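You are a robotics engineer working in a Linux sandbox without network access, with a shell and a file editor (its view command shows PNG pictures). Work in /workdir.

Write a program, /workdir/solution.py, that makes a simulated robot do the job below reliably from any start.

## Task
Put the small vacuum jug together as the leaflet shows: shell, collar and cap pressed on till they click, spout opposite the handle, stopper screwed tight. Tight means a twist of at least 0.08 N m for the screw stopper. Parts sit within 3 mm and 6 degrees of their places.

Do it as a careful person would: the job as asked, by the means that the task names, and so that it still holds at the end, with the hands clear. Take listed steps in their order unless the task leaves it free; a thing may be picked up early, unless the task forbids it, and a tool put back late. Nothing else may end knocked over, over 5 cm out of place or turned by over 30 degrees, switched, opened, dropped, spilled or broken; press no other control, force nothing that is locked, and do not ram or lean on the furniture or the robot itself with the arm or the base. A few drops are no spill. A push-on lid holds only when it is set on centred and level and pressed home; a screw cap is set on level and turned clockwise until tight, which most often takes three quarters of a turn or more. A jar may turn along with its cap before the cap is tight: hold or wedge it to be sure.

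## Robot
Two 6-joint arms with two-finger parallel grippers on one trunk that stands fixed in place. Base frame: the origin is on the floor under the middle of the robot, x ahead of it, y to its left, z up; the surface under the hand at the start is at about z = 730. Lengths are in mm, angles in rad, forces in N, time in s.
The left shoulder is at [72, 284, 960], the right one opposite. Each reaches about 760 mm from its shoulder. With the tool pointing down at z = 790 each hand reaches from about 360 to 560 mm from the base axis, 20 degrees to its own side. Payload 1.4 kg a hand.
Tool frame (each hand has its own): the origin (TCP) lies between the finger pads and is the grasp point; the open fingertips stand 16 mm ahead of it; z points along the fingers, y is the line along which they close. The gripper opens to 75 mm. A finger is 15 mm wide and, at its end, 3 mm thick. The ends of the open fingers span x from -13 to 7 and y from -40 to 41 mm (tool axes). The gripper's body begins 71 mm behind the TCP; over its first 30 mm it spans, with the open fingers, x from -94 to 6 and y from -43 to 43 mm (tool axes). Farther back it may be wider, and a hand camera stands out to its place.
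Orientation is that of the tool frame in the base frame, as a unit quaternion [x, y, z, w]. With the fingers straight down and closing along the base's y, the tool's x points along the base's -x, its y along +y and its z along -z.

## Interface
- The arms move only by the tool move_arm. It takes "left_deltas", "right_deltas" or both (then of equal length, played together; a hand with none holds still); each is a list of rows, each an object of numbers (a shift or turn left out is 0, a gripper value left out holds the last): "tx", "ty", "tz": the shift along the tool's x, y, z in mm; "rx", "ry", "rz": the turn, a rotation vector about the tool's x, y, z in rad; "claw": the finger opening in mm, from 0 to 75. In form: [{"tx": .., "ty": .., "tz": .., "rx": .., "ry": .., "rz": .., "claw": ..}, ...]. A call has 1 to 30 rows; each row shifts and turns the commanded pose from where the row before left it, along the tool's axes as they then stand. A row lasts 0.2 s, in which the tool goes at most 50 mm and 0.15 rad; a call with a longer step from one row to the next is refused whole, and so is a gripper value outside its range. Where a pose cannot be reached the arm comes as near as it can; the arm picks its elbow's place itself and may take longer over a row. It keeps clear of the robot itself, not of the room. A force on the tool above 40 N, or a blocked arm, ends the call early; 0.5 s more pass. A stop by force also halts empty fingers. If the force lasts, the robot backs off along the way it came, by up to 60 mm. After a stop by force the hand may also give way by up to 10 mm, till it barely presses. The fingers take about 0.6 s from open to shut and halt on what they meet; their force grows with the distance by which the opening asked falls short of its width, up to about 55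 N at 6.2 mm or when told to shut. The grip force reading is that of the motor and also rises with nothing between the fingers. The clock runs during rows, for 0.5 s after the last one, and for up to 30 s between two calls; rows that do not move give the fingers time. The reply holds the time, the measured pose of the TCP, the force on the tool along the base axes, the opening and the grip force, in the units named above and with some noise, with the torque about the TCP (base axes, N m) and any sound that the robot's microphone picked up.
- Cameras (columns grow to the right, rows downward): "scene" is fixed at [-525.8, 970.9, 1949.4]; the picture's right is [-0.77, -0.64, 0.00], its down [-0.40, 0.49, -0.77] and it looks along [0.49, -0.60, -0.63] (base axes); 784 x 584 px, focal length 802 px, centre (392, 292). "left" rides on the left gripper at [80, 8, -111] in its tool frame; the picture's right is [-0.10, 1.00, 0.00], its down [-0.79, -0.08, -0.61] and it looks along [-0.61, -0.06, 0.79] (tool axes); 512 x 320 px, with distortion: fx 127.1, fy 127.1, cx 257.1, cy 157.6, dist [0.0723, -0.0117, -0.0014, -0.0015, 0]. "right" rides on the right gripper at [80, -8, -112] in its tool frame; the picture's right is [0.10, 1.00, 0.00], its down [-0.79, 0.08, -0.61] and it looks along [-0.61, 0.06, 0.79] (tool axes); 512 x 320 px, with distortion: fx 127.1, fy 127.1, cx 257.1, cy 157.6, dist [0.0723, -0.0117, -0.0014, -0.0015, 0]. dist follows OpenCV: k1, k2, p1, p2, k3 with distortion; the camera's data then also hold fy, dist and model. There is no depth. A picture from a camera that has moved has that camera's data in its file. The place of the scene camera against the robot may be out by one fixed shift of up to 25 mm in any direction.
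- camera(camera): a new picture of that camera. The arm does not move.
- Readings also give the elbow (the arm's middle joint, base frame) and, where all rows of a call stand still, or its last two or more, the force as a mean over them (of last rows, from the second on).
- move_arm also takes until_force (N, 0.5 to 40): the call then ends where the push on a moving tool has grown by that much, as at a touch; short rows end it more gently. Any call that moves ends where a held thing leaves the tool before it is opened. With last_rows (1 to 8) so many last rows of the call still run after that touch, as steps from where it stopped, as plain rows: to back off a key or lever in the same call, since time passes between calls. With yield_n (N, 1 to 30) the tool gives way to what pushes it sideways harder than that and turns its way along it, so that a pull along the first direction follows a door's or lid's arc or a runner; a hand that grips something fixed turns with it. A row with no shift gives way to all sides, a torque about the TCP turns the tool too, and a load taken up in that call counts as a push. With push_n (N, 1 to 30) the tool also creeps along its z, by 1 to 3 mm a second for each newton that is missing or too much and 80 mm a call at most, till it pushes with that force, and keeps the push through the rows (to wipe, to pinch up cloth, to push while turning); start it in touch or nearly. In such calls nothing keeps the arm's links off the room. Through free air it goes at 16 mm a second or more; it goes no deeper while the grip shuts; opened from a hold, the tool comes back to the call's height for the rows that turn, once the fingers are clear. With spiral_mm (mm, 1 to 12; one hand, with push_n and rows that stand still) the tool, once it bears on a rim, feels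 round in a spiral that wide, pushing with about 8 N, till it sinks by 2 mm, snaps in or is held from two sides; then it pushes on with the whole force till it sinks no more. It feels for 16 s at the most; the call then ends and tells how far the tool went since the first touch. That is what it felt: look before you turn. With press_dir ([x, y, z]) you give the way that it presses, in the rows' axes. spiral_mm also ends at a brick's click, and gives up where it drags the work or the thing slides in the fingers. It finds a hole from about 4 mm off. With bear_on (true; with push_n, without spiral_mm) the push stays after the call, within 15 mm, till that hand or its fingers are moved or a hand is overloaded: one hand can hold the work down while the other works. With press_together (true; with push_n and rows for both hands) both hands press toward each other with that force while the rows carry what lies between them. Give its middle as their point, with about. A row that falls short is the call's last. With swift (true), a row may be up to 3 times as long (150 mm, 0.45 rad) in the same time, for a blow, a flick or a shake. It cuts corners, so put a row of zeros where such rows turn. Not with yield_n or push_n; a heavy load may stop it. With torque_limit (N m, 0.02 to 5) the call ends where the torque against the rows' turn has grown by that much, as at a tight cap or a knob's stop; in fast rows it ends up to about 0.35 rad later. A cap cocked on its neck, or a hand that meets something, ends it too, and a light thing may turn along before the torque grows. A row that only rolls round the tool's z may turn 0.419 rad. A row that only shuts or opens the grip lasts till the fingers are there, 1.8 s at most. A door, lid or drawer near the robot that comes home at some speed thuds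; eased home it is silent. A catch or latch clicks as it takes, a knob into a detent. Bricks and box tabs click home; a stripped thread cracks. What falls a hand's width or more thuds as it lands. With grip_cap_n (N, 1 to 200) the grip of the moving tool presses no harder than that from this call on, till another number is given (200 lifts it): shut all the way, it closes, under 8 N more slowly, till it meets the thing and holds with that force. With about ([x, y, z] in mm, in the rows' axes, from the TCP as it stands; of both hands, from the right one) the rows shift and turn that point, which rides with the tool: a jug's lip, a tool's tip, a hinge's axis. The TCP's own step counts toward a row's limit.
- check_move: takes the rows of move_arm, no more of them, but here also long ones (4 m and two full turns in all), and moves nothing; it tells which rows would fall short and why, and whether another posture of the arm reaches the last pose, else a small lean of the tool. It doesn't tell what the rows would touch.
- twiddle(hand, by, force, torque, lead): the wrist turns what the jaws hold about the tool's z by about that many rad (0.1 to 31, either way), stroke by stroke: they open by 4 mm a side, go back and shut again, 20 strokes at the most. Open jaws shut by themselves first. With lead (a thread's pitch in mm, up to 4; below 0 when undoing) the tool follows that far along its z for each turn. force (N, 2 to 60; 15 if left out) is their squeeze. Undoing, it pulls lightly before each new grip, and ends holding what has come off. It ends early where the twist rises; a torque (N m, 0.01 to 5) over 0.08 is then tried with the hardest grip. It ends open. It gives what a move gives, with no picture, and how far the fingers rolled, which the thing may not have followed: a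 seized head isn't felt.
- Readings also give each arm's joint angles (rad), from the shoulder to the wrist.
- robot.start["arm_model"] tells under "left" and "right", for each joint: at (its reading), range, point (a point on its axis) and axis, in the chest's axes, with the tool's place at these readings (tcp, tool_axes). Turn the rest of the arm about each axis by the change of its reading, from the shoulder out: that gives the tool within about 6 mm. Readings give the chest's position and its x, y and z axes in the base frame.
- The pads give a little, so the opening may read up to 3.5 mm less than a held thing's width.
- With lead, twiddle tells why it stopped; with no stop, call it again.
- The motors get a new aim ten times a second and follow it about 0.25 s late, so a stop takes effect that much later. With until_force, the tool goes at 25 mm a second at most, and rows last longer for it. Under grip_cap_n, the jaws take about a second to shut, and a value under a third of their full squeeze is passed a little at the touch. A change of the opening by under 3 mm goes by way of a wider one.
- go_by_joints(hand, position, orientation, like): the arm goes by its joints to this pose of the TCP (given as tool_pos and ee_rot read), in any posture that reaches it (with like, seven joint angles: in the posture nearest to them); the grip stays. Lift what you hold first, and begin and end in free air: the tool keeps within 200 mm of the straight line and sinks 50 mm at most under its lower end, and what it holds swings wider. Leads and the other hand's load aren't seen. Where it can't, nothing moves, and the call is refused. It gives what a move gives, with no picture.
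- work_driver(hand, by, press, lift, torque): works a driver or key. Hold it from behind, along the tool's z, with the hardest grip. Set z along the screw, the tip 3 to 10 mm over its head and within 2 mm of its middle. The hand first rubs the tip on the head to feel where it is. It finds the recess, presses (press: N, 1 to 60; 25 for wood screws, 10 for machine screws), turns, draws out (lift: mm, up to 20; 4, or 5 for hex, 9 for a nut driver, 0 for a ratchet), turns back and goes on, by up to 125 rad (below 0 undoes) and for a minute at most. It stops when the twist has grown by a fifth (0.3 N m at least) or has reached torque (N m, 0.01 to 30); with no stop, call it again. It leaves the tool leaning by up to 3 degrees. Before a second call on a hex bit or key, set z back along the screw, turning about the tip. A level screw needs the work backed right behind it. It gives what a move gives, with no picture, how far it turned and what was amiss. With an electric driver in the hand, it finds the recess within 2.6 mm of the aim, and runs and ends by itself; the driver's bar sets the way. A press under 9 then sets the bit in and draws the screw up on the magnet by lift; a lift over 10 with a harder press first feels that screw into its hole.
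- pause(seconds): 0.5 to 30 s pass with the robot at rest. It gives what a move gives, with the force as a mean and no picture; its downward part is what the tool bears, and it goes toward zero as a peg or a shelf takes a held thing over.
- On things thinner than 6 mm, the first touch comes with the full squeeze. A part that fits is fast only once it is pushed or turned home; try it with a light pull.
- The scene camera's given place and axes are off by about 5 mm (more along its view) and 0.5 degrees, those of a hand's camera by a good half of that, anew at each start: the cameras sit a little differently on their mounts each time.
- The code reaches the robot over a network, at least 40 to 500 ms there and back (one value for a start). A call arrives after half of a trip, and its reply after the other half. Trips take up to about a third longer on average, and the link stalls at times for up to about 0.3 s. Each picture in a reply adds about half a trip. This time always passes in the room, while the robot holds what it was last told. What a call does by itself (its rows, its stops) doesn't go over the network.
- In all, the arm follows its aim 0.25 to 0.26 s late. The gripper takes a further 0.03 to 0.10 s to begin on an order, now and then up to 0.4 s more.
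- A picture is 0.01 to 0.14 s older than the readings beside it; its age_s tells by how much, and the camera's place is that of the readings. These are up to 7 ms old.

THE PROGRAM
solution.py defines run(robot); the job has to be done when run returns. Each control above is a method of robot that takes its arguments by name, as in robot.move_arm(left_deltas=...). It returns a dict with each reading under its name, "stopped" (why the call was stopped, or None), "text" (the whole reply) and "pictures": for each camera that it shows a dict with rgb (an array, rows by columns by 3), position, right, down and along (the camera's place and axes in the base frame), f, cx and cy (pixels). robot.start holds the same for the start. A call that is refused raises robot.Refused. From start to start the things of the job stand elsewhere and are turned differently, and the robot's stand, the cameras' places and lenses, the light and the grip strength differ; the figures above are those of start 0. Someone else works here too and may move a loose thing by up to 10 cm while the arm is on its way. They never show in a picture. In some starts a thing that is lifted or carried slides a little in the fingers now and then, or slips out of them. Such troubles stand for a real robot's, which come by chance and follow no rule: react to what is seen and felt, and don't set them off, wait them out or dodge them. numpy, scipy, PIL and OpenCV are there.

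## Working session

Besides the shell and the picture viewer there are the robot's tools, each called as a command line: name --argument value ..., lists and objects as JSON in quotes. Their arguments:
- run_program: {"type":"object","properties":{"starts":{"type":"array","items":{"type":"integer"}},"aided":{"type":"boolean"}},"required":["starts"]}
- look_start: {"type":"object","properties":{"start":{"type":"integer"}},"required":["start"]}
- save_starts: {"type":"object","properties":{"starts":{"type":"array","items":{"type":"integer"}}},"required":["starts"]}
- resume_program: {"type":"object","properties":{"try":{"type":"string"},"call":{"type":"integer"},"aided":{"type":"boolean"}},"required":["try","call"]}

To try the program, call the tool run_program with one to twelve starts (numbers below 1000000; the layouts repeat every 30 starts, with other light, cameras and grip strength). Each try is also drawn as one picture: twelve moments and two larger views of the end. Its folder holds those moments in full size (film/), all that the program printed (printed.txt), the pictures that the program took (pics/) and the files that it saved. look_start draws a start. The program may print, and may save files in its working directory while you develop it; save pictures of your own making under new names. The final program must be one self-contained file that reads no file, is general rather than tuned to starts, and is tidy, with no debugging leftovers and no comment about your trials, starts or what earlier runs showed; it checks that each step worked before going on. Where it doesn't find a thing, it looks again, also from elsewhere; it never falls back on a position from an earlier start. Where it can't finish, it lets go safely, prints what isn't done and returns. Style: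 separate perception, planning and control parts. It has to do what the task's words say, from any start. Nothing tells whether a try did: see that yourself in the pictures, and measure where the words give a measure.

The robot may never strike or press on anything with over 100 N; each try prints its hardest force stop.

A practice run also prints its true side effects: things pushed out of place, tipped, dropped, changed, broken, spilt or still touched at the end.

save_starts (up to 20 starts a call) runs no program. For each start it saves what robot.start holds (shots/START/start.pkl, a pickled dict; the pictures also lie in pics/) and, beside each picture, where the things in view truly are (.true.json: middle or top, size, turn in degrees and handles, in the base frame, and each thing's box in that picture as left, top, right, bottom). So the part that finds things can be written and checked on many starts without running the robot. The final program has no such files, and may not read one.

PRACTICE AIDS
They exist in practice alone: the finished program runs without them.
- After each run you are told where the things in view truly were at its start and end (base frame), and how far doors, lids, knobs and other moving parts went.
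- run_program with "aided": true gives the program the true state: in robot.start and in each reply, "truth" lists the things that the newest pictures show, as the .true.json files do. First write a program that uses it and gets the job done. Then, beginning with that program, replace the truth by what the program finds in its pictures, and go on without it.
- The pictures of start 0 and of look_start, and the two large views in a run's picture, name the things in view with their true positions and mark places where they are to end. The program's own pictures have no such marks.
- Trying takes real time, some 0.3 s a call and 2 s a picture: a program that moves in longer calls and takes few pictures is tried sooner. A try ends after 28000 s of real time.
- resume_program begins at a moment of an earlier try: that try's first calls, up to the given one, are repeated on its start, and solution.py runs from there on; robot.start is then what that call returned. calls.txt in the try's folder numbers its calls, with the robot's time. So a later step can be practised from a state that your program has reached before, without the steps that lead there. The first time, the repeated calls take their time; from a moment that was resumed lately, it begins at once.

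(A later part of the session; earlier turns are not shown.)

```bash
cd /workdir; python3 -c "
import pickle,numpy as np,json
for s in range(30):
    d=pickle.load(open(f'shots/{s}/start.pkl','rb'))
    p=d['pictures']
    print(s,p['scene']['position'].round(),p['scene']['f'],p['scene']['rgb'].shape, 'L',p['left']['f'],p['left']['cx'],p['left']['cy'],p['left']['rgb'].shape,p['left']['dist'][:2], 'R',p['right']['f'], d['left_tool_pos'],d['right_tool_pos'],d['chest position'])
"
python3 -c "
from PIL import Image
im=Image.open('shots/11/pics/000_scene.png')
im.crop((0,0,600,584)).resize((1800,1752),Image.LANCZOS).save('v/a.png')
"

```

```text
0 [-526.  971. 1949.] 802.3 (584, 784, 3) L 127.1 257.1 157.6 (320, 512, 3) [ 0.0723 -0.0117] R 127.1 [269.2, -17.7, 949.1] [286.9, -315.7, 1025.5] [-0.1, -0.2, 960.1]
1 [-107. -936. 2100.] 802.3 (584, 784, 3) L 127.1 257.1 157.6 (320, 512, 3) [ 0.0723 -0.0117] R 127.1 [322.0, 87.1, 948.0] [251.7, -98.3, 1011.1] [-0.1, -0.0, 960.0]
2 [   5.  755. 1331.] 741.5 (584, 784, 3) L 127.1 257.1 157.6 (320, 512, 3) [ 0.0723 -0.0117] R 127.1 [321.8, 78.4, 947.9] [295.0, -154.8, 1013.0] [-0.0, -0.0, 960.2]
3 [ -95.  958. 2242.] 802.3 (584, 784, 3) L 127.1 257.1 157.6 (320, 512, 3) [ 0.0723 -0.0117] R 127.1 [319.0, 528.7, 948.3] [330.4, -516.4, 947.8] [0.0, -0.0, 960.0]
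4 [  41. -941. 1500.] 802.3 (584, 784, 3) L 127.1 257.1 157.6 (320, 512, 3) [ 0.0723 -0.0117] R 127.1 [335.0, 205.5, 966.3] [267.5, -76.2, 1022.8] [-0.2, -0.0, 960.1]
5 [  66. -880. 1644.] 802.3 (584, 784, 3) L 127.1 257.1 157.6 (320, 512, 3) [ 0.0723 -0.0117] R 127.1 [319.9, 84.1, 948.3] [283.1, -173.8, 1010.2] [-0.0, -0.0, 960.2]
6 [ -71. -910. 1510.] 802.3 (584, 784, 3) L 127.1 257.1 157.6 (320, 512, 3) [ 0.0723 -0.0117] R 127.1 [337.0, 508.2, 947.3] [298.7, -146.3, 1001.0] [0.2, -0.1, 960.1]
7 [-212. 1030. 1571.] 802.3 (584, 784, 3) L 127.1 257.1 157.6 (320, 512, 3) [ 0.0723 -0.0117] R 127.1 [263.8, 73.9, 1000.4] [281.8, -177.4, 1011.4] [0.1, -0.1, 960.2]
8 [ 279. -250. 1772.] 547.5 (584, 784, 3) L 127.1 257.1 157.6 (320, 512, 3) [ 0.0723 -0.0117] R 127.1 [306.4, 133.6, 977.9] [333.8, -207.6, 946.3] [-0.1, -0.0, 960.1]
9 [ 238. -678. 1436.] 542.6 (584, 784, 3) L 127.1 257.1 157.6 (320, 512, 3) [ 0.0723 -0.0117] R 127.1 [347.5, 495.2, 949.3] [349.8, -179.7, 947.2] [-0.2, 0.1, 960.0]
10 [  73. -221. 2065.] 744.5 (584, 784, 3) L 127.1 257.1 157.6 (320, 512, 3) [ 0.0723 -0.0117] R 127.1 [262.4, 461.6, 980.6] [363.2, -151.3, 947.1] [0.0, -0.1, 960.0]
11 [  73.  848. 1463.] 795.6 (584, 784, 3) L 127.1 257.1 157.6 (320, 512, 3) [ 0.0723 -0.0117] R 127.1 [287.2, 169.8, 1012.9] [257.3, -82.4, 1003.9] [0.2, -0.0, 960.0]
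12 [ -49.  803. 1879.] 802.3 (584, 784, 3) L 127.1 257.1 157.6 (320, 512, 3) [ 0.0723 -0.0117] R 127.1 [320.0, 232.5, 946.5] [268.8, -39.2, 946.6] [0.0, -0.1, 960.1]
13 [  98.  947. 1636.] 802.3 (584, 784, 3) L 127.1 257.1 157.6 (320, 512, 3) [ 0.0723 -0.0117] R 127.1 [295.1, 158.5, 988.0] [353.0, -480.7, 947.2] [-0.0, 0.1, 959.9]
14 [  25.  917. 2201.] 802.3 (584, 784, 3) L 127.1 257.1 157.6 (320, 512, 3) [ 0.0723 -0.0117] R 127.1 [296.9, 407.5, 984.4] [328.6, -276.8, 1022.7] [-0.2, -0.0, 959.9]
15 [ 109. -715. 1404.] 727.1 (584, 784, 3) L 127.1 257.1 157.6 (320, 512, 3) [ 0.0723 -0.0117] R 127.1 [268.5, 33.9, 948.1] [355.8, -263.3, 946.6] [-0.0, 0.1, 960.0]
16 [-223. -568. 2190.] 802.3 (584, 784, 3) L 127.1 257.1 157.6 (320, 512, 3) [ 0.0723 -0.0117] R 127.1 [242.0, 483.3, 965.1] [321.6, -77.3, 947.4] [-0.1, 0.1, 959.9]
17 [ -34.  477. 1568.] 728.3 (584, 784, 3) L 127.1 257.1 157.6 (320, 512, 3) [ 0.0723 -0.0117] R 127.1 [365.2, 468.6, 949.1] [366.9, -204.0, 946.5] [0.1, -0.1, 960.0]
18 [ 138.  372. 2100.] 802.3 (584, 784, 3) L 127.1 257.1 157.6 (320, 512, 3) [ 0.0723 -0.0117] R 127.1 [310.7, 117.6, 998.5] [351.1, -177.0, 946.9] [0.0, 0.1, 960.0]
19 [  78. -742. 1139.] 802.3 (584, 784, 3) L 127.1 257.1 157.6 (320, 512, 3) [ 0.0723 -0.0117] R 127.1 [337.1, 202.1, 970.1] [322.4, -75.1, 947.6] [0.2, -0.1, 959.9]
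20 [ 146.  129. 1753.] 718.2 (584, 784, 3) L 127.1 257.1 157.6 (320, 512, 3) [ 0.0723 -0.0117] R 127.1 [337.5, 206.7, 945.8] [361.9, -149.5, 946.7] [-0.1, -0.1, 960.0]
21 [ 245. -752. 1119.] 764.6 (584, 784, 3) L 127.1 257.1 157.6 (320, 512, 3) [ 0.0723 -0.0117] R 127.1 [325.2, 225.2, 974.2] [262.8, -62.3, 970.4] [-0.1, 0.1, 960.1]
22 [ 255.  523. 1583.] 566.1 (584, 784, 3) L 127.1 257.1 157.6 (320, 512, 3) [ 0.0723 -0.0117] R 127.1 [301.4, 394.3, 994.6] [280.2, -278.2, 974.2] [-0.0, 0.1, 960.1]
23 [  70.  650. 1323.] 649.8 (584, 784, 3) L 127.1 257.1 157.6 (320, 512, 3) [ 0.0723 -0.0117] R 127.1 [270.9, 29.6, 948.5] [329.3, -331.3, 987.7] [0.1, -0.1, 960.1]
24 [ 209.  895. 1321.] 802.3 (584, 784, 3) L 127.1 257.1 157.6 (320, 512, 3) [ 0.0723 -0.0117] R 127.1 [334.6, 208.3, 946.4] [270.3, -38.2, 946.3] [-0.0, 0.1, 959.9]
25 [ -37.  699. 1329.] 802.3 (584, 784, 3) L 127.1 257.1 157.6 (320, 512, 3) [ 0.0723 -0.0117] R 127.1 [315.4, 98.9, 949.6] [337.1, -202.6, 946.7] [-0.1, 0.0, 960.0]
26 [ 147. -978. 1117.] 802.3 (584, 784, 3) L 127.1 257.1 157.6 (320, 512, 3) [ 0.0723 -0.0117] R 127.1 [339.4, 294.8, 946.2] [320.4, -82.3, 947.4] [-0.1, -0.0, 960.0]
27 [ -18. -738. 1119.] 690.3 (584, 784, 3) L 127.1 257.1 157.6 (320, 512, 3) [ 0.0723 -0.0117] R 127.1 [269.5, 451.2, 975.2] [301.1, -141.2, 1016.2] [0.2, 0.1, 960.2]
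28 [-302.  832. 2186.] 802.3 (584, 784, 3) L 127.1 257.1 157.6 (320, 512, 3) [ 0.0723 -0.0117] R 127.1 [376.0, 443.4, 948.7] [358.9, -307.6, 946.5] [0.0, -0.1, 960.1]
29 [ 269.  587. 1542.] 738.9 (584, 784, 3) L 127.1 257.1 157.6 (320, 512, 3) [ 0.0723 -0.0117] R 127.1 [287.6, 419.1, 981.9] [370.7, -290.3, 947.0] [-0.1, -0.0, 960.0]
```

View /workdir/v/a.png

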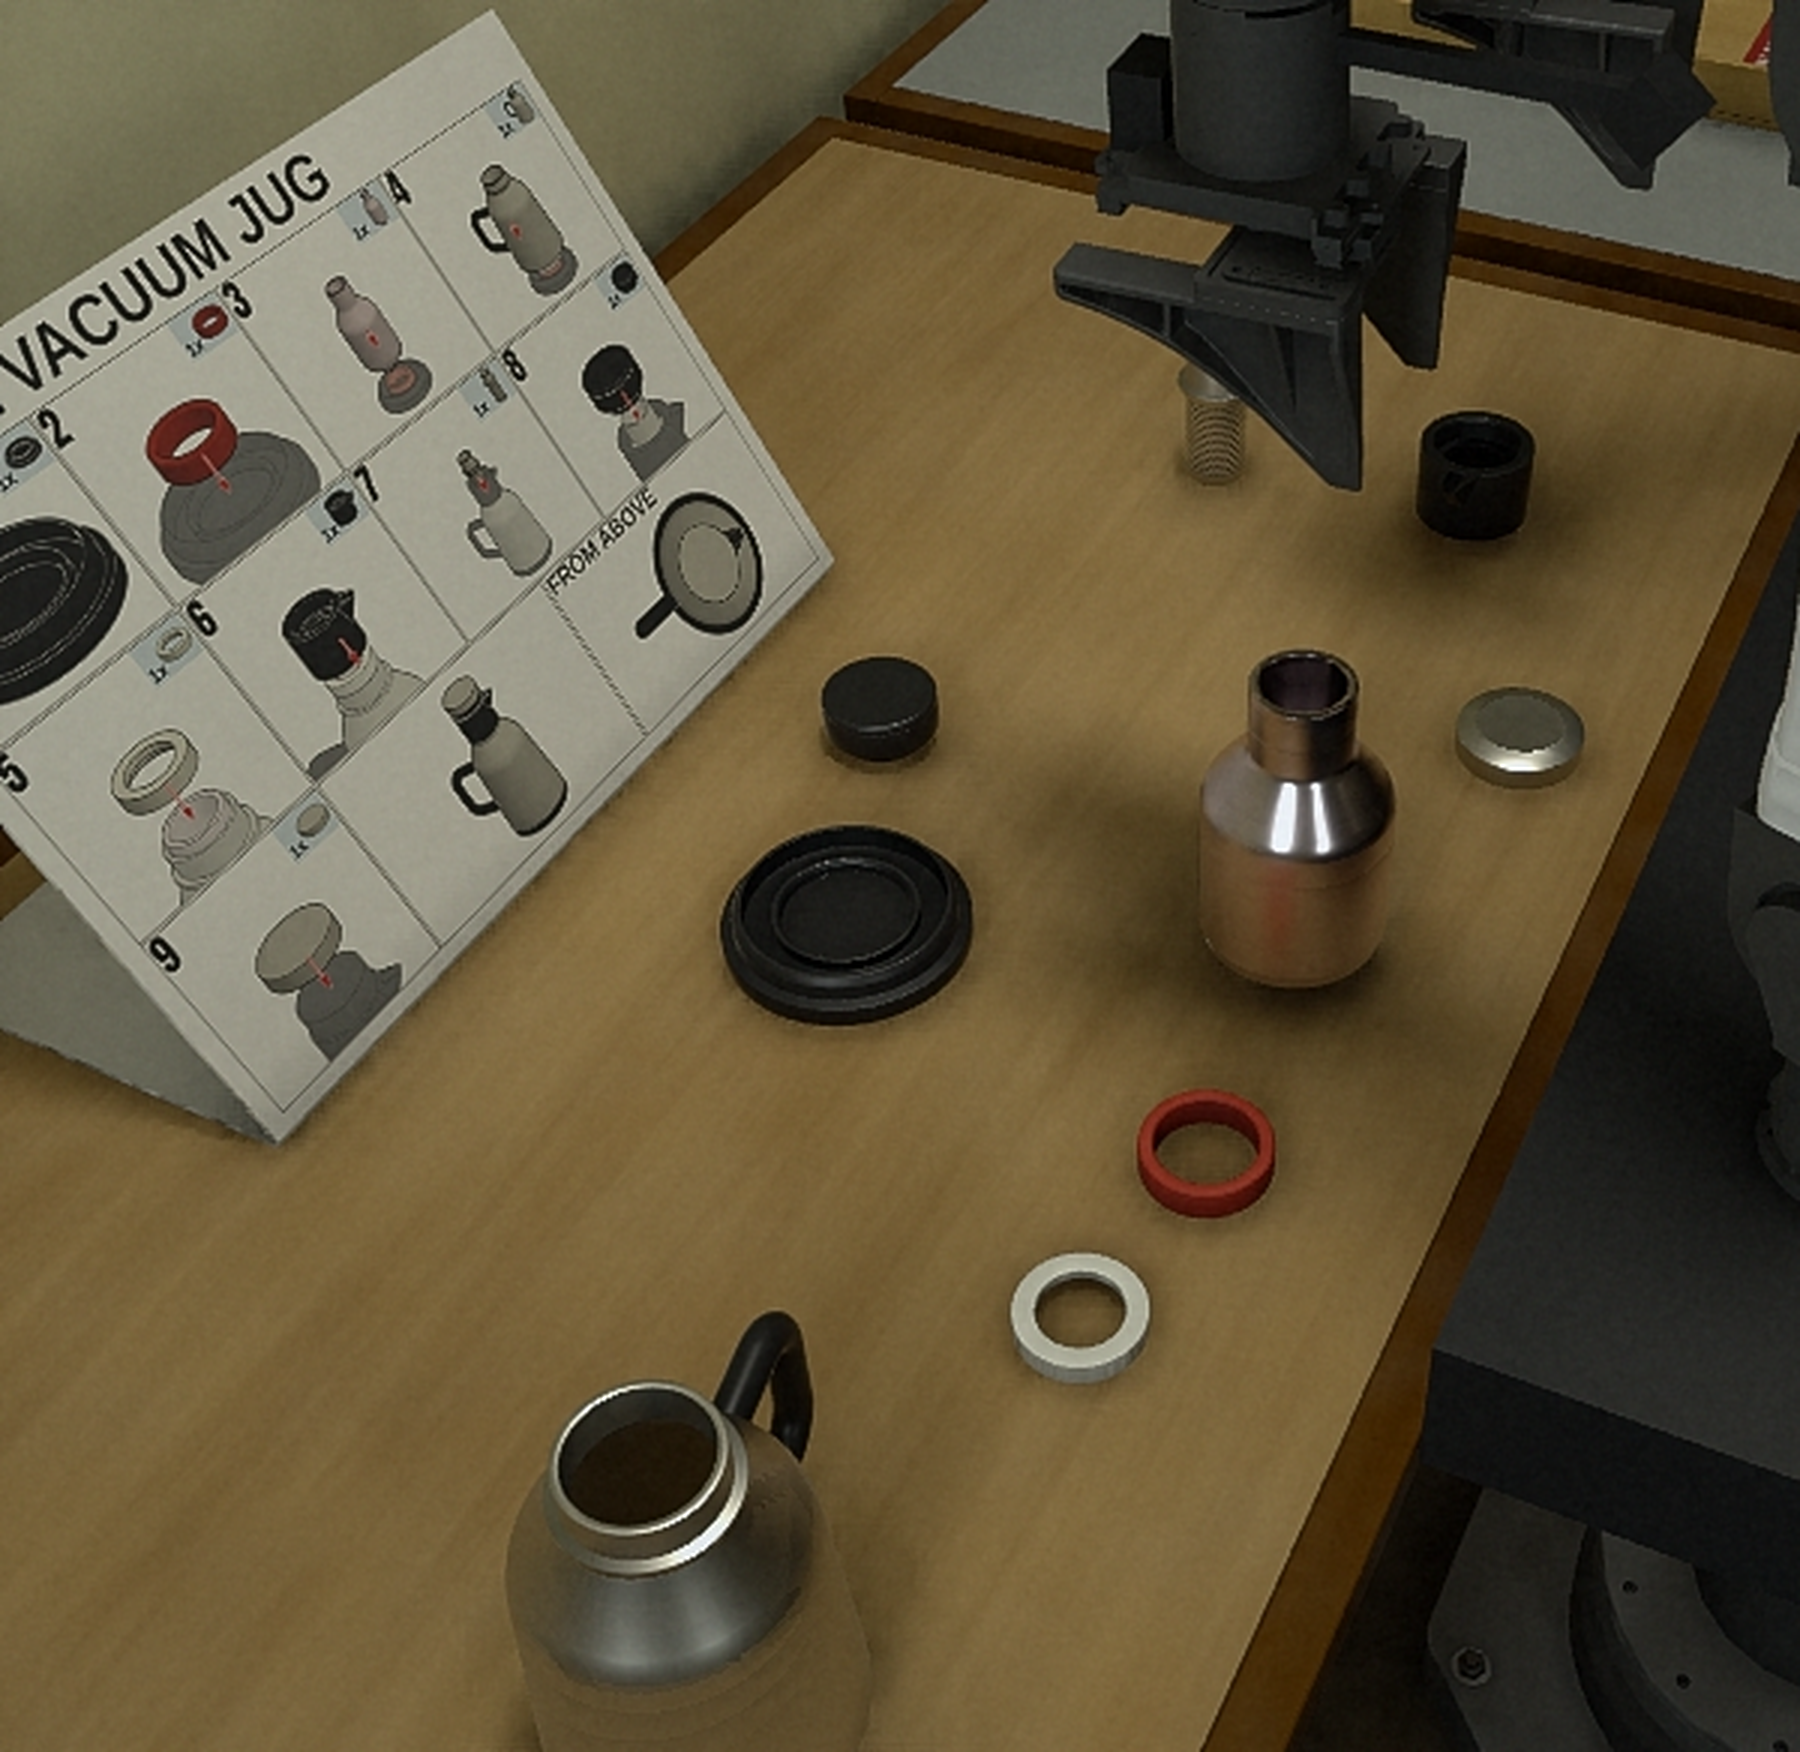

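```bash
cd /workdir; python3 -c "
from PIL import Image
W=Image.new('RGB',(784*2,584*2))
for i,s in enumerate([19,21,26,27]):
    W.paste(Image.open(f'shots/{s}/pics/000_scene.png'),(784*(i%2),584*(i//2)))
W.save('v/a.png')
"

```

```text
(no output)
```

View /workdir/v/a.png

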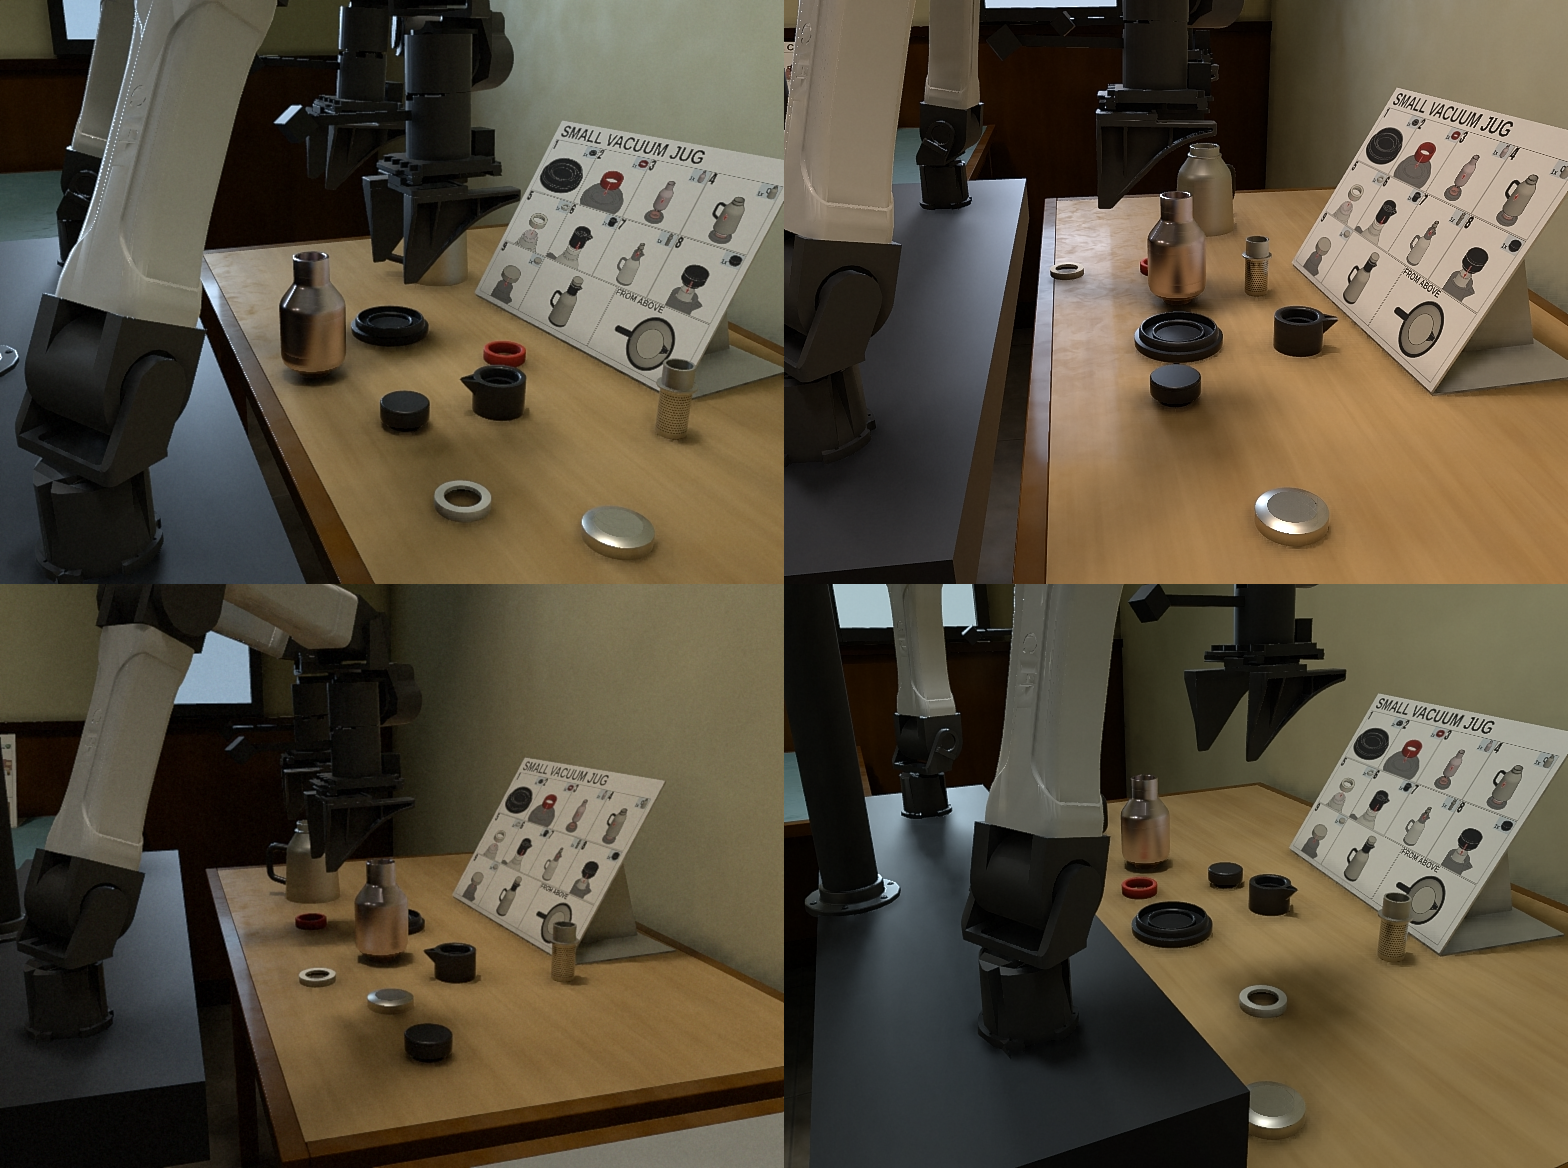

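```bash
cd /workdir
cat > solution.py <<'E'
import numpy as np, pickle, time
from scipy.spatial.transform import Rotation as Rot
LOG=[]
def pose(r,h): return np.array(r[h+'_tool_pos']), Rot.from_quat(r[h+'_ee_rot'])
def rows_to(p0,R0,p1,R1,step=40,ang=0.12):
    rv=(R0.inv()*R1).as_rotvec()
    n=int(max(1,np.ceil(np.linalg.norm(p1-p0)/step),np.ceil(np.linalg.norm(rv)/ang)))
    out=[];R=R0
    for i in range(n):
        t=R.inv().apply((p1-p0)/n); r=rv/n
        out.append(dict(tx=float(t[0]),ty=float(t[1]),tz=float(t[2]),rx=float(r[0]),ry=float(r[1]),rz=float(r[2])))
        R=R*Rot.from_rotvec(r)
    return out
DOWN=Rot.from_quat([0,1,0,0])
def run(robot):
    s=robot.start; LOG.append(('start',None,s))
    print([a for a in dir(robot) if not a.startswith('_')])
    cmd={h:pose(s,h) for h in ('left','right')}
    def go(h,p,yaw=0,pitch=0,show=False):
        R=Rot.from_euler('z',yaw,degrees=True)*Rot.from_euler('y',-pitch,degrees=True)*DOWN
        p=np.array(p,float)
        rows=rows_to(*cmd[h],p,R)+[{}]*2
        t=time.time()
        r=robot.move_arm(**{h+'_deltas':rows})
        cmd[h]=(p,R)
        q,Q=pose(r,h)
        print(h,p,yaw,pitch,'err',(q-p).round(1),np.degrees((Q*R.inv()).as_rotvec()).round(1),'F',r[h+'_ft_force'],r['stopped'],list(r.get('pictures',{})),round(time.time()-t,2),r['time'])
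        if show: print(r['text'],list(r))
        LOG.append(('move',(h,p,R.as_quat()),r))
        if h not in r.get('pictures',{}):
            c=robot.camera(camera=h); LOG.append(('cam',h,c))
            if show: print(c['text'],list(c))
    go('right',[300,-450,1000],-20,show=True)
    go('left',[380,100,950],-20)
    go('left',[400,100,950],-20)
    go('left',[402,100,950],-20)
    go('left',[404,100,950],-20)
    go('left',[404,100,948],-20)
    go('left',[404,100,946],-20)
    go('left',[400,100,950],-20)
    go('left',[400,0,950],-40)
    go('left',[400,0,950],0)
    go('left',[400,0,950],40)
    go('left',[400,0,950],-80)
    go('left',[400,0,950],-40,20)
    go('left',[450,0,950],-40,40)
    go('left',[400,0,850],-40,0)
    go('left',[400,0,810],-40,0)
    go('left',[400,0,950],-40,0)
    go('left',[400,400,980],20,0)
    go('right',[400,-300,950],0)
    go('right',[400,-300,850],0)
    go('right',[400,-150,850],20)
    go('right',[400,-30,850],40)
    go('right',[400,-30,950],40)
    go('right',[400,-30,950],40,30)
    go('right',[300,-200,900],0,0)
    pickle.dump(LOG,open('log.pkl','wb'))
E
```

```text
(no output)
```

run_program --starts '[25]' --aided true

```text
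start 25: the program ran to its end; ended at 70 s after 50 calls; force stops 0; side effects: none; picture: runs/004_start25/film.png
truly, at the start (base frame, mm): jug foot middle [397.0, 23.0, 741.0], turned -19.0 degrees; buffer ring middle [291.0, 209.0, 738.0], turned 169.0 degrees; silvered liner middle [401.0, 181.0, 805.0], turned -159.0 degrees; sealing ring middle [264.0, -37.0, 735.0], turned -10.0 degrees; tea infuser middle [485.0, -164.0, 770.0], turned 4.0 degrees; steel shell middle [296.0, 363.0, 804.0], turned 5.0 degrees; pouring collar middle [280.0, -226.0, 750.0], turned -54.0 degrees; screw stopper middle [399.0, -108.0, 743.0], turned 64.0 degrees; steel cap middle [490.0, -289.0, 737.0], turned 38.0 degrees; leaflet middle [712.0, 19.0, 863.0], turned -89.0 degrees
truly, at the end (base frame, mm): jug foot middle [397.0, 23.0, 741.0], turned -19.0 degrees; buffer ring middle [291.0, 209.0, 738.0], turned 169.0 degrees; silvered liner middle [401.0, 181.0, 805.0], turned -159.0 degrees; sealing ring middle [264.0, -37.0, 735.0], turned -10.0 degrees; tea infuser middle [485.0, -164.0, 770.0], turned 4.0 degrees; steel shell middle [296.0, 363.0, 804.0], turned 5.0 degrees; pouring collar middle [280.0, -226.0, 750.0], turned -54.0 degrees; screw stopper middle [399.0, -108.0, 743.0], turned 64.0 degrees; steel cap middle [490.0, -289.0, 737.0], turned 38.0 degrees
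 'pictures']
left [380. 100. 950.] -20 0 err [-1.7 -0.2  2. ] [-0.  -0.7  0.7] F [-6.4, 3.9, -3.7] None [] 1.36 5.2
left [400. 100. 950.] -20 0 err [-2.3 -0.7  3.2] [-0.  -0.8  0.7] F [-7.8, 2.7, -2.0] None [] 0.87 7.3
left [402. 100. 950.] -20 0 err [-2.3 -1.9  4.2] [-0.2 -0.9  0.5] F [-6.4, 3.4, -2.8] None [] 0.86 9.3
left [404. 100. 950.] -20 0 err [-1.5 -1.2  4.2] [-0.  -0.8  0.7] F [-6.9, 3.3, -3.3] None [] 0.96 11.4
left [404. 100. 948.] -20 0 err [-1.4 -1.2  6. ] [-0.  -0.9  0.7] F [-3.9, 1.7, -1.3] None [] 0.98 13.5
left [404. 100. 946.] -20 0 err [-1.4 -1.1  7.9] [-0.  -0.8  0.7] F [-1.5, 0.6, 0.6] None [] 0.93 15.6
left [400. 100. 950.] -20 0 err [ 1.1 -0.7  2.9] [ 0.  -0.6  0.5] F [2.2, -1.5, 2.0] None [] 1.01 17.6
left [400.   0. 950.] -40 0 err [-3.  51.4  2.4] [-0.5 -0.8 11. ] F [-6.8, 5.9, -3.1] None [] 1.1 19.8
left [400.   0. 950.] 0 0 err [-1.6 52.  -9.3] [0.8 0.9 9.5] F [7.7, -5.8, 3.0] None [] 1.55 22.9
left [400.   0. 950.] 40 0 err [-2.2 52.9 -8.9] [0.8 1.1 9.5] F [6.4, -3.9, 1.6] None [] 1.55 26.1
left [400.   0. 950.] -80 0 err [ 0.3 54.5 -1.9] [ 0.2  0.  11.3] F [5.6, -4.1, 2.4] None [] 3.06 31.8
left [400.   0. 950.] -40 20 err [-2.9 51.2 -7.1] [0.5 1.2 9.5] F [5.0, -4.1, 0.9] None [] 1.82 35.1
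left [450.   0. 950.] -40 40 err [-3.3 59.5 -7.5] [ 0.5  1.5 10.6] F [3.7, -2.7, 0.4] None [] 1.39 37.6
left [400.   0. 850.] -40 0 err [ 1.2 57.1  0.4] [ 0.1 -1.  10.1] F [-5.7, 4.4, 0.0] None [] 1.66 40.8
left [400.   0. 810.] -40 0 err [ 3.2 55.9  8.5] [ 0.1 -1.  10.2] F [0.7, -0.7, 1.3] None [] 1.08 42.9
left [400.   0. 950.] -40 0 err [-0.7 56.  -9.1] [ 1.2  0.2 10.2] F [-1.4, 1.6, -2.1] None [] 1.62 45.6
left [400. 400. 980.] 20 0 err [-75.1  46.   -2.6] [ 0.8 -0.4 11.4] F [-4.3, -2.4, -2.0] None [] 2.26 49.7
right [ 400. -300.  950.] 0 0 err [-2.9  1.9  3.6] [0.2 0.1 0.5] F [-5.8, -0.2, -2.5] None [] 1.44 52.6
right [ 400. -300.  850.] 0 0 err [7.2 1.3 7.7] [ 0.2 -0.7  0.3] F [1.2, 0.2, 1.6] None [] 1.34 55.1
right [ 400. -150.  850.] 20 0 err [-0.1  7.2  1.4] [ 0.8 -0.8  0.7] F [-5.6, -2.4, -1.6] None [] 1.3 57.8
right [400. -30. 850.] 40 0 err [-3.   6.1  5. ] [ 0.7 -0.5 -0.4] F [-6.6, -5.8, -1.3] None [] 1.39 60.4
right [400. -30. 950.] 40 0 err [  1.3   7.9 -16.3] [ 1.5 -1.5 -0.2] F [-6.1, -3.5, -1.0] None [] 1.11 62.5
right [400. -30. 950.] 40 30 err [ -1.4   0.6 -28.8] [-1.2  0.9 -0.3] F [3.7, 3.6, 2.1] None [] 1.67 65.5
right [ 300. -200.  900.] 0 0 err [  1.7   3.2 -27.9] [-0.1  0.1  0.6] F [3.9, 0.8, -0.3] None [] 1.98 68.9
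```

```bash
cd /workdir; ls runs/004_start25 runs/004_start25/pics | head -40; head -50 runs/004_start25/printed.txt | cut -c1-300; head -8 runs/004_start25/calls.txt | cut -c1-200; python3 -c "
import pickle
L=pickle.load(open('runs/004_start25/log.pkl','rb'))
for k,a,r in L:
    if k=='move':
        ex=[l for l in r['text'].split('\n') if not l.startswith(('left_','right_','time','chest'))]
        print(a[0],a[1],ex, r[a[0]+'_joint angles'])
"
```

```text
runs/004_start25:
calls.txt
film
film.png
log.pkl
pics
printed.txt
solution.py

runs/004_start25/pics:
000_left.json
000_left.png
000_right.json
000_right.png
000_scene.json
000_scene.png
002_right.json
002_right.png
005_left.json
005_left.png
007_left.json
007_left.png
009_left.json
009_left.png
012_left.json
012_left.png
014_left.json
014_left.png
016_left.json
016_left.png
019_left.json
019_left.png
021_left.json
021_left.png
024_left.json
024_left.png
026_left.json
026_left.png
029_left.json
029_left.png
['Refused', 'start']
right [ 300. -450. 1000.] -20 0 err [-2.5  2.4  0.7] [-0.6 -0.4 -0.6] F [-4.4, 2.3, -2.5] None [] 1.88 2.6
time: 2.6
left_tool_pos: [315.3, 99.0, 949.6]
left_ee_rot: [0.008, 1.0, 0.004, -0.003]
left_ft_force: [0.2, -0.2, 0.2]
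left_mean force: [0.06, 0.13, -0.12]
left_ft_torque: [0.03, -0.01, 0.0]
left_finger_gap: 75.0
left_grip_force: 0.1
left_joint angles: [0.595, 0.356, 0.0, 1.525, 1.269, 1.576, 0.579]
left_elbow: [153.0, 236.9, 1207.1]
right_tool_pos: [297.5, -447.6, 1000.7]
right_ee_rot: [0.179, 0.984, -0.005, 0.004]
right_ft_force: [-4.4, 2.3, -2.5]
right_mean force: [-4.13, 1.87, -2.57]
right_ft_torque: [-0.07, 0.0, -0.04]
right_finger_gap: 75.0
right_grip_force: 0.1
right_joint angles: [-0.525, 0.185, 0.0, 1.539, 1.405, 1.578, -0.166]
right_elbow: [119.1, -334.1, 1219.0]
right joints allow a turn about the tool's z of: [2.269, -1.92]
chest position: [-0.1, 0.0, 960.0]
chest axes: [[1.0, 0.0, 0.0], [0.0, 1.0, 0.0], [0.0, 0.0, 1.0]] ['stopped', 'text', 'time', 'left_tool_pos', 'left_ee_rot', 'left_ft_force', 'left_mean force', 'left_ft_torque', 'left_finger_gap', 'left_grip_force', 'left_joint angles', 'left_elbow', 'right_tool_pos', 'right_ee_rot', 'right_ft_force
taken ['stopped', 'text', 'taken', 'truth', 'pictures']
left [380. 100. 950.] -20 0 err [-1.7 -0.2  2. ] [-0.  -0.7  0.7] F [-6.4, 3.9, -3.7] None [] 1.36 5.2
left [400. 100. 950.] -20 0 err [-2.3 -0.7  3.2] [-0.  -0.8  0.7] F [-7.8, 2.7, -2.0] None [] 0.87 7.3
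left [402. 100. 950.] -20 0 err [-2.3 -1.9  4.2] [-0.2 -0.9  0.5] F [-6.4, 3.4, -2.8] None [] 0.86 9.3
left [404. 100. 950.] -20 0 err [-1.5 -1.2  4.2] [-0.  -0.8  0.7] F [-6.9, 3.3, -3.3] None [] 0.96 11.4
left [404. 100. 948.] -20 0 err [-1.4 -1.2  6. ] [-0.  -0.9  0.7] F [-3.9, 1.7, -1.3] None [] 0.98 13.5
left [404. 100. 946.] -20 0 err [-1.4 -1.1  7.9] [-0.  -0.8  0.7] F [-1.5, 0.6, 0.6] None [] 0.93 15.6
left [400. 100. 950.] -20 0 err [ 1.1 -0.7  2.9] [ 0.  -0.6  0.5] F [2.2, -1.5, 2.0] None [] 1.01 17.6
left [400.   0. 950.] -40 0 err [-3.  51.4  2.4] [-0.5 -0.8 11. ] F [-6.8, 5.9, -3.1] None [] 1.1 19.8
left [400.   0. 950.] 0 0 err [-1.6 52.  -9.3] [0.8 0.9 9.5] F [7.7, -5.8, 3.0] None [] 1.55 22.9
left [400.   0. 950.] 40 0 err [-2.2 52.9 -8.9] [0.8 1.1 9.5] F [6.4, -3.9, 1.6] None [] 1.55 26.1
left [400.   0. 950.] -80 0 err [ 0.3 54.5 -1.9] [ 0.2  0.  11.3] F [5.6, -4.1, 2.4] None [] 3.06 31.8
left [400.   0. 950.] -40 20 err [-2.9 51.2 -7.1] [0.5 1.2 9.5] F [5.0, -4.1, 0.9] None [] 1.82 35.1
left [450.   0. 950.] -40 40 err [-3.3 59.5 -7.5] [ 0.5  1.5 10.6] F [3.7, -2.7, 0.4] None [] 1.39 37.6
left [400.   0. 850.] -40 0 err [ 1.2 57.1  0.4] [ 0.1 -1.  10.1] F [-5.7, 4.4, 0.0] None [] 1.66 40.8
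left [400.   0. 810.] -40 0 err [ 3.2 55.9  8.5] [ 0.1 -1.  10.2] F [0.7, -0.7, 1.3] None [] 1.08 42.9
left [400.   0. 950.] -40 0 err [-0.7 56.  -9.1] [ 1.2  0.2 10.2] F [-1.4, 1.6, -2.1] None [] 1.62 45.6
left [400. 400. 980.] 20 0 err [-75.1  46.   -2.6] [ 0.8 -0.4 11.4] F [-4.3, -2.4, -2.0] None [] 2.26 49.7
right [ 400. -300.  950.] 0 0 err [-2.9  1.9  3.6] [0.2 0.1 0.5] F [-5.8, -0.2, -2.5] None [] 1.44 52.6
right [ 400. -300.  850.] 0 0 err [7.2 1.3 7.7] [ 0.2 -0.7  0.3] F [1.2, 0.2, 1.6] None [] 1.34 55.1
right [ 400. -150.  850.] 20 0 err [-0.1  7.2  1.4] [ 0.8 -0.8  0.7] F [-5.6, -2.4, -1.6] None [] 1.3 57.8
right [400. -30. 850.] 40 0 err [-3.   6.1  5. ] [ 0.7 -0.5 -0.4] F [-6.6, -5.8, -1.3] None [] 1.39 60.4
right [400. -30. 950.] 40 0 err [  1.3   7.9 -16.3] [ 1.5 -1.5 -0.2] F [-6.1, -3.5, -1.0] None [] 1.11 62.5
right [400. -30. 950.] 40 30 err [ -1.4   0.6 -28.8] [-1.2  0.9 -0.3] F [3.7, 3.6, 2.1] None [] 1.67 65.5
right [ 300. -200.  900.] 0 0 err [  1.7   3.2 -27.9] [-0.1  0.1  0.6] F [3.9, 0.8, -0.3] None [] 1.98 68.9
1 2.6 s move_arm
2 3.0 s camera
3 5.2 s move_arm
4 5.6 s camera
5 7.3 s move_arm
6 7.7 s camera
7 9.3 s move_arm
8 9.7 s camera
right [ 300. -450. 1000.] ["right joints allow a turn about the tool's z of: [2.269, -1.92]"] [-0.525, 0.185, 0.0, 1.539, 1.405, 1.578, -0.166]
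left [380. 100. 950.] ["left joints allow a turn about the tool's z of: [2.269, -1.92]"] [0.539, 0.579, 0.0, 1.185, 1.367, 1.576, 0.204]
left [400. 100. 950.] ["left joints allow a turn about the tool's z of: [2.269, -1.92]"] [0.518, 0.661, 0.0, 1.047, 1.421, 1.576, 0.182]
left [402. 100. 950.] ["left joints allow a turn about the tool's z of: [2.269, -1.92]"] [0.518, 0.672, 0.0, 1.026, 1.429, 1.576, 0.18]
left [404. 100. 950.] ["left joints allow a turn about the tool's z of: [2.269, -1.92]"] [0.515, 0.684, 0.0, 1.005, 1.438, 1.576, 0.175]
left [404. 100. 948.] ["left joints allow a turn about the tool's z of: [2.269, -1.92]"] [0.513, 0.684, 0.0, 1.005, 1.438, 1.576, 0.175]
left [404. 100. 946.] ["left joints allow a turn about the tool's z of: [2.269, -1.92]"] [0.513, 0.684, 0.0, 1.007, 1.436, 1.576, 0.175]
left [400. 100. 950.] ["left joints allow a turn about the tool's z of: [2.269, -1.92]"] [0.515, 0.681, 0.0, 1.018, 1.435, 1.576, 0.175]
left [400.   0. 950.] ['left hand out of reach, approached as far as the arm can: row 2 (row 2: joint 4 at its end (1 is at the shoulder); short by 20.0 mm and 0.07 rad)', "left joints allow a turn about the tool's z of: [2.269, -1.92]"] [0.623, 0.813, 0.0, 0.789, 1.522, 1.573, 0.117]
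left [400.   0. 950.] ["left joints allow a turn about the tool's z of: [2.967, -1.222]"] [0.564, 0.785, 0.0, 0.89, 1.489, 1.573, 0.73]
left [400.   0. 950.] ["left joints allow a turn about the tool's z of: [3.665, -0.524]"] [0.529, 0.642, 0.0, 1.131, 1.395, 1.573, 1.395]
left [400.   0. 950.] ["left joints allow a turn about the tool's z of: [1.571, -2.618]"] [0.679, 0.801, 0.0, 0.833, 1.511, 1.573, -0.52]
left [400.   0. 950.] ["left joints allow a turn about the tool's z of: [2.269, -1.92]"] [0.637, 0.436, 0.0, 1.431, 0.948, 1.6, 0.099]
left [450.   0. 950.] ["left joints allow a turn about the tool's z of: [2.094, -2.094]"] [0.56, 0.284, 0.0, 1.747, 0.436, 1.593, 0.044]
left [400.   0. 850.] ["left joints allow a turn about the tool's z of: [2.269, -1.92]"] [0.614, 0.815, 0.0, 1.192, 1.121, 1.585, 0.093]
left [400.   0. 810.] ["left joints allow a turn about the tool's z of: [2.269, -1.92]"] [0.614, 0.864, 0.0, 1.237, 1.028, 1.585, 0.094]
left [400.   0. 950.] ["left joints allow a turn about the tool's z of: [2.269, -1.92]"] [0.618, 0.845, 0.0, 0.787, 1.527, 1.583, 0.098]
left [400. 400. 980.] ["left joints allow a turn about the tool's z of: [2.094, -2.094]"] [-0.504, 0.272, 0.0, 1.522, 1.333, 1.581, 0.044]
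right [ 400. -300.  950.] ["right joints allow a turn about the tool's z of: [2.094, -2.094]"] [0.003, 0.426, 0.0, 1.41, 1.306, 1.567, -0.005]
right [ 400. -300.  850.] ["right joints allow a turn about the tool's z of: [2.094, -2.094]"] [0.002, 0.527, 0.0, 1.649, 0.953, 1.567, -0.005]
right [ 400. -150.  850.] ["right joints allow a turn about the tool's z of: [1.92, -2.094]"] [0.422, 0.628, 0.0, 1.51, 0.986, 1.564, 0.059]
right [400. -30. 850.] ["right joints allow a turn about the tool's z of: [2.094, -2.094]"] [0.686, 0.894, 0.0, 1.037, 1.199, 1.567, -0.005]
right [400. -30. 950.] ['right hand out of reach, approached as far as the arm can: row 3 (row 3: joint 4 at its end (1 is at the shoulder); short by 21.0 mm and 0.0 rad)', "right joints allow a turn about the tool's z of: [2.094, -2.094]"] [0.682, 0.909, 0.0, 0.688, 1.504, 1.567, -0.012]
right [400. -30. 950.] ["right joints allow a turn about the tool's z of: [2.094, -2.094]"] [0.675, 0.351, 0.0, 1.679, 0.613, 1.567, -0.019]
right [ 300. -200.  900.] ["right joints allow a turn about the tool's z of: [1.745, -2.618]"] [0.349, 0.211, 0.0, 2.033, 0.899, 1.571, 0.339]
```

View /workdir/runs/004_start25/film.png

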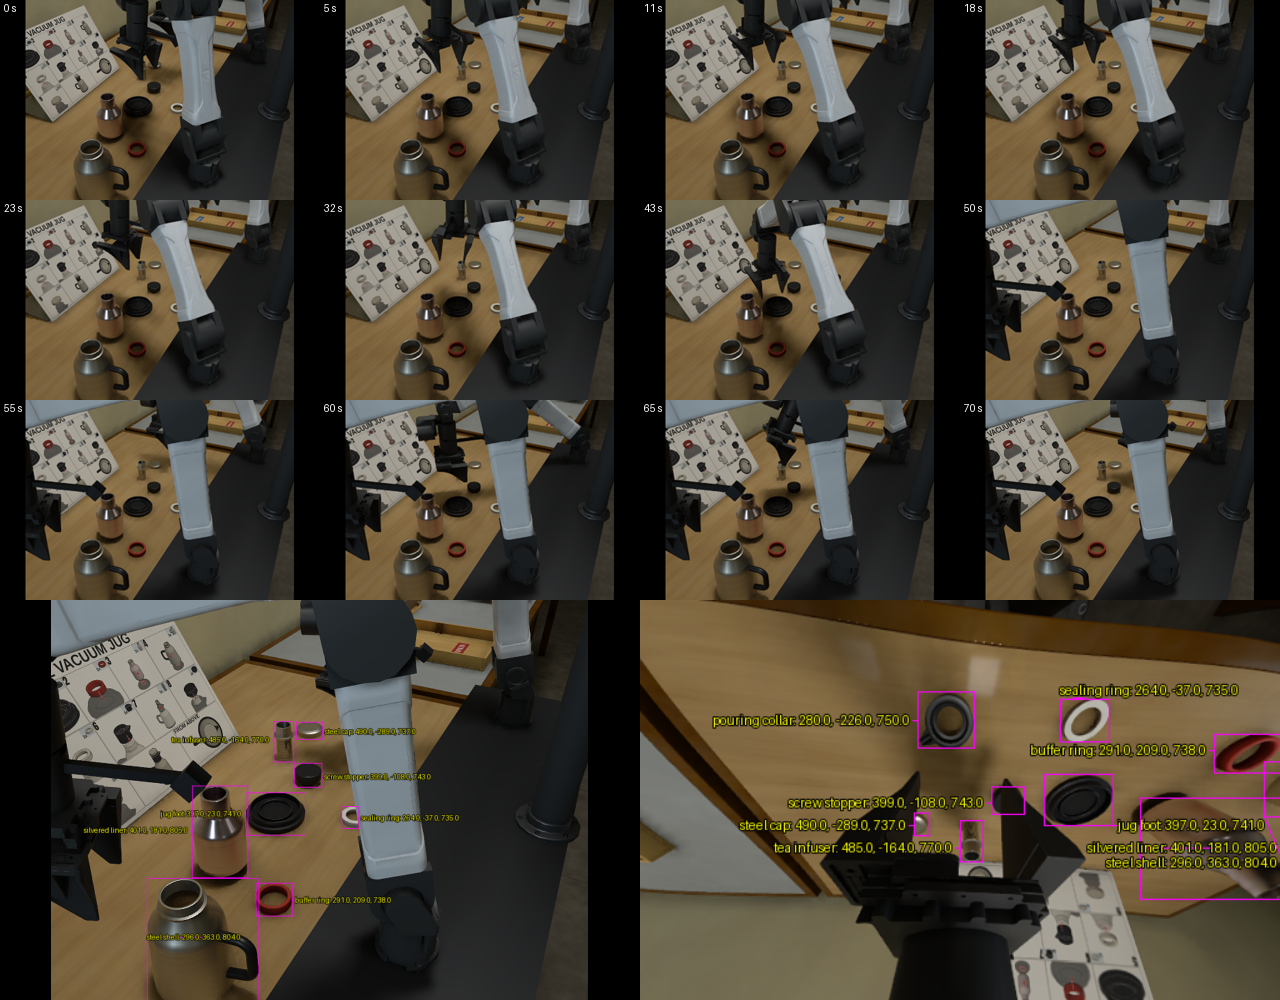

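```bash
cd /workdir; cat > devlib.py <<'E'
import numpy as np, pickle, cv2, json
from scipy.spatial.transform import Rotation as Rot
def sheet(ims,cols,path,scale=1.0):
    ims=[cv2.resize(i,None,fx=scale,fy=scale,interpolation=cv2.INTER_CUBIC if scale>1 else cv2.INTER_AREA) if scale!=1 else i for i in ims]
    h=max(i.shape[0] for i in ims); w=max(i.shape[1] for i in ims)
    rows=(len(ims)+cols-1)//cols
    W=np.zeros((rows*h,cols*w,3),np.uint8)
    for k,i in enumerate(ims): W[(k//cols)*h:(k//cols)*h+i.shape[0],(k%cols)*w:(k%cols)*w+i.shape[1]]=i if i.ndim==3 else i[...,None]
    cv2.imwrite(path,W[...,::-1])
E
python3 -c "
from devlib import *
L=pickle.load(open('runs/004_start25/log.pkl','rb'))
c=[r['pictures'][a] for k,a,r in L if k=='cam']
print([ (k,v) for k,v in L[2][2].items() if k not in('pictures',)][:3])
print([k for k in L[1][2]])
sheet([c[i]['rgb'] for i in (9,15,19,21)],2,'v/a.png',1.9)
"
```

```text
[('stopped', None), ('text', 'taken'), ('taken', '')]
['stopped', 'text', 'time', 'left_tool_pos', 'left_ee_rot', 'left_ft_force', 'left_mean force', 'left_ft_torque', 'left_finger_gap', 'left_grip_force', 'left_joint angles', 'left_elbow', 'right_tool_pos', 'right_ee_rot', 'right_ft_force', 'right_mean force', 'right_ft_torque', 'right_finger_gap', 'right_grip_force', 'right_joint angles', 'right_elbow', "right joints allow a turn about the tool's z of", 'chest position', 'chest axes', 'truth', 'pictures']
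```

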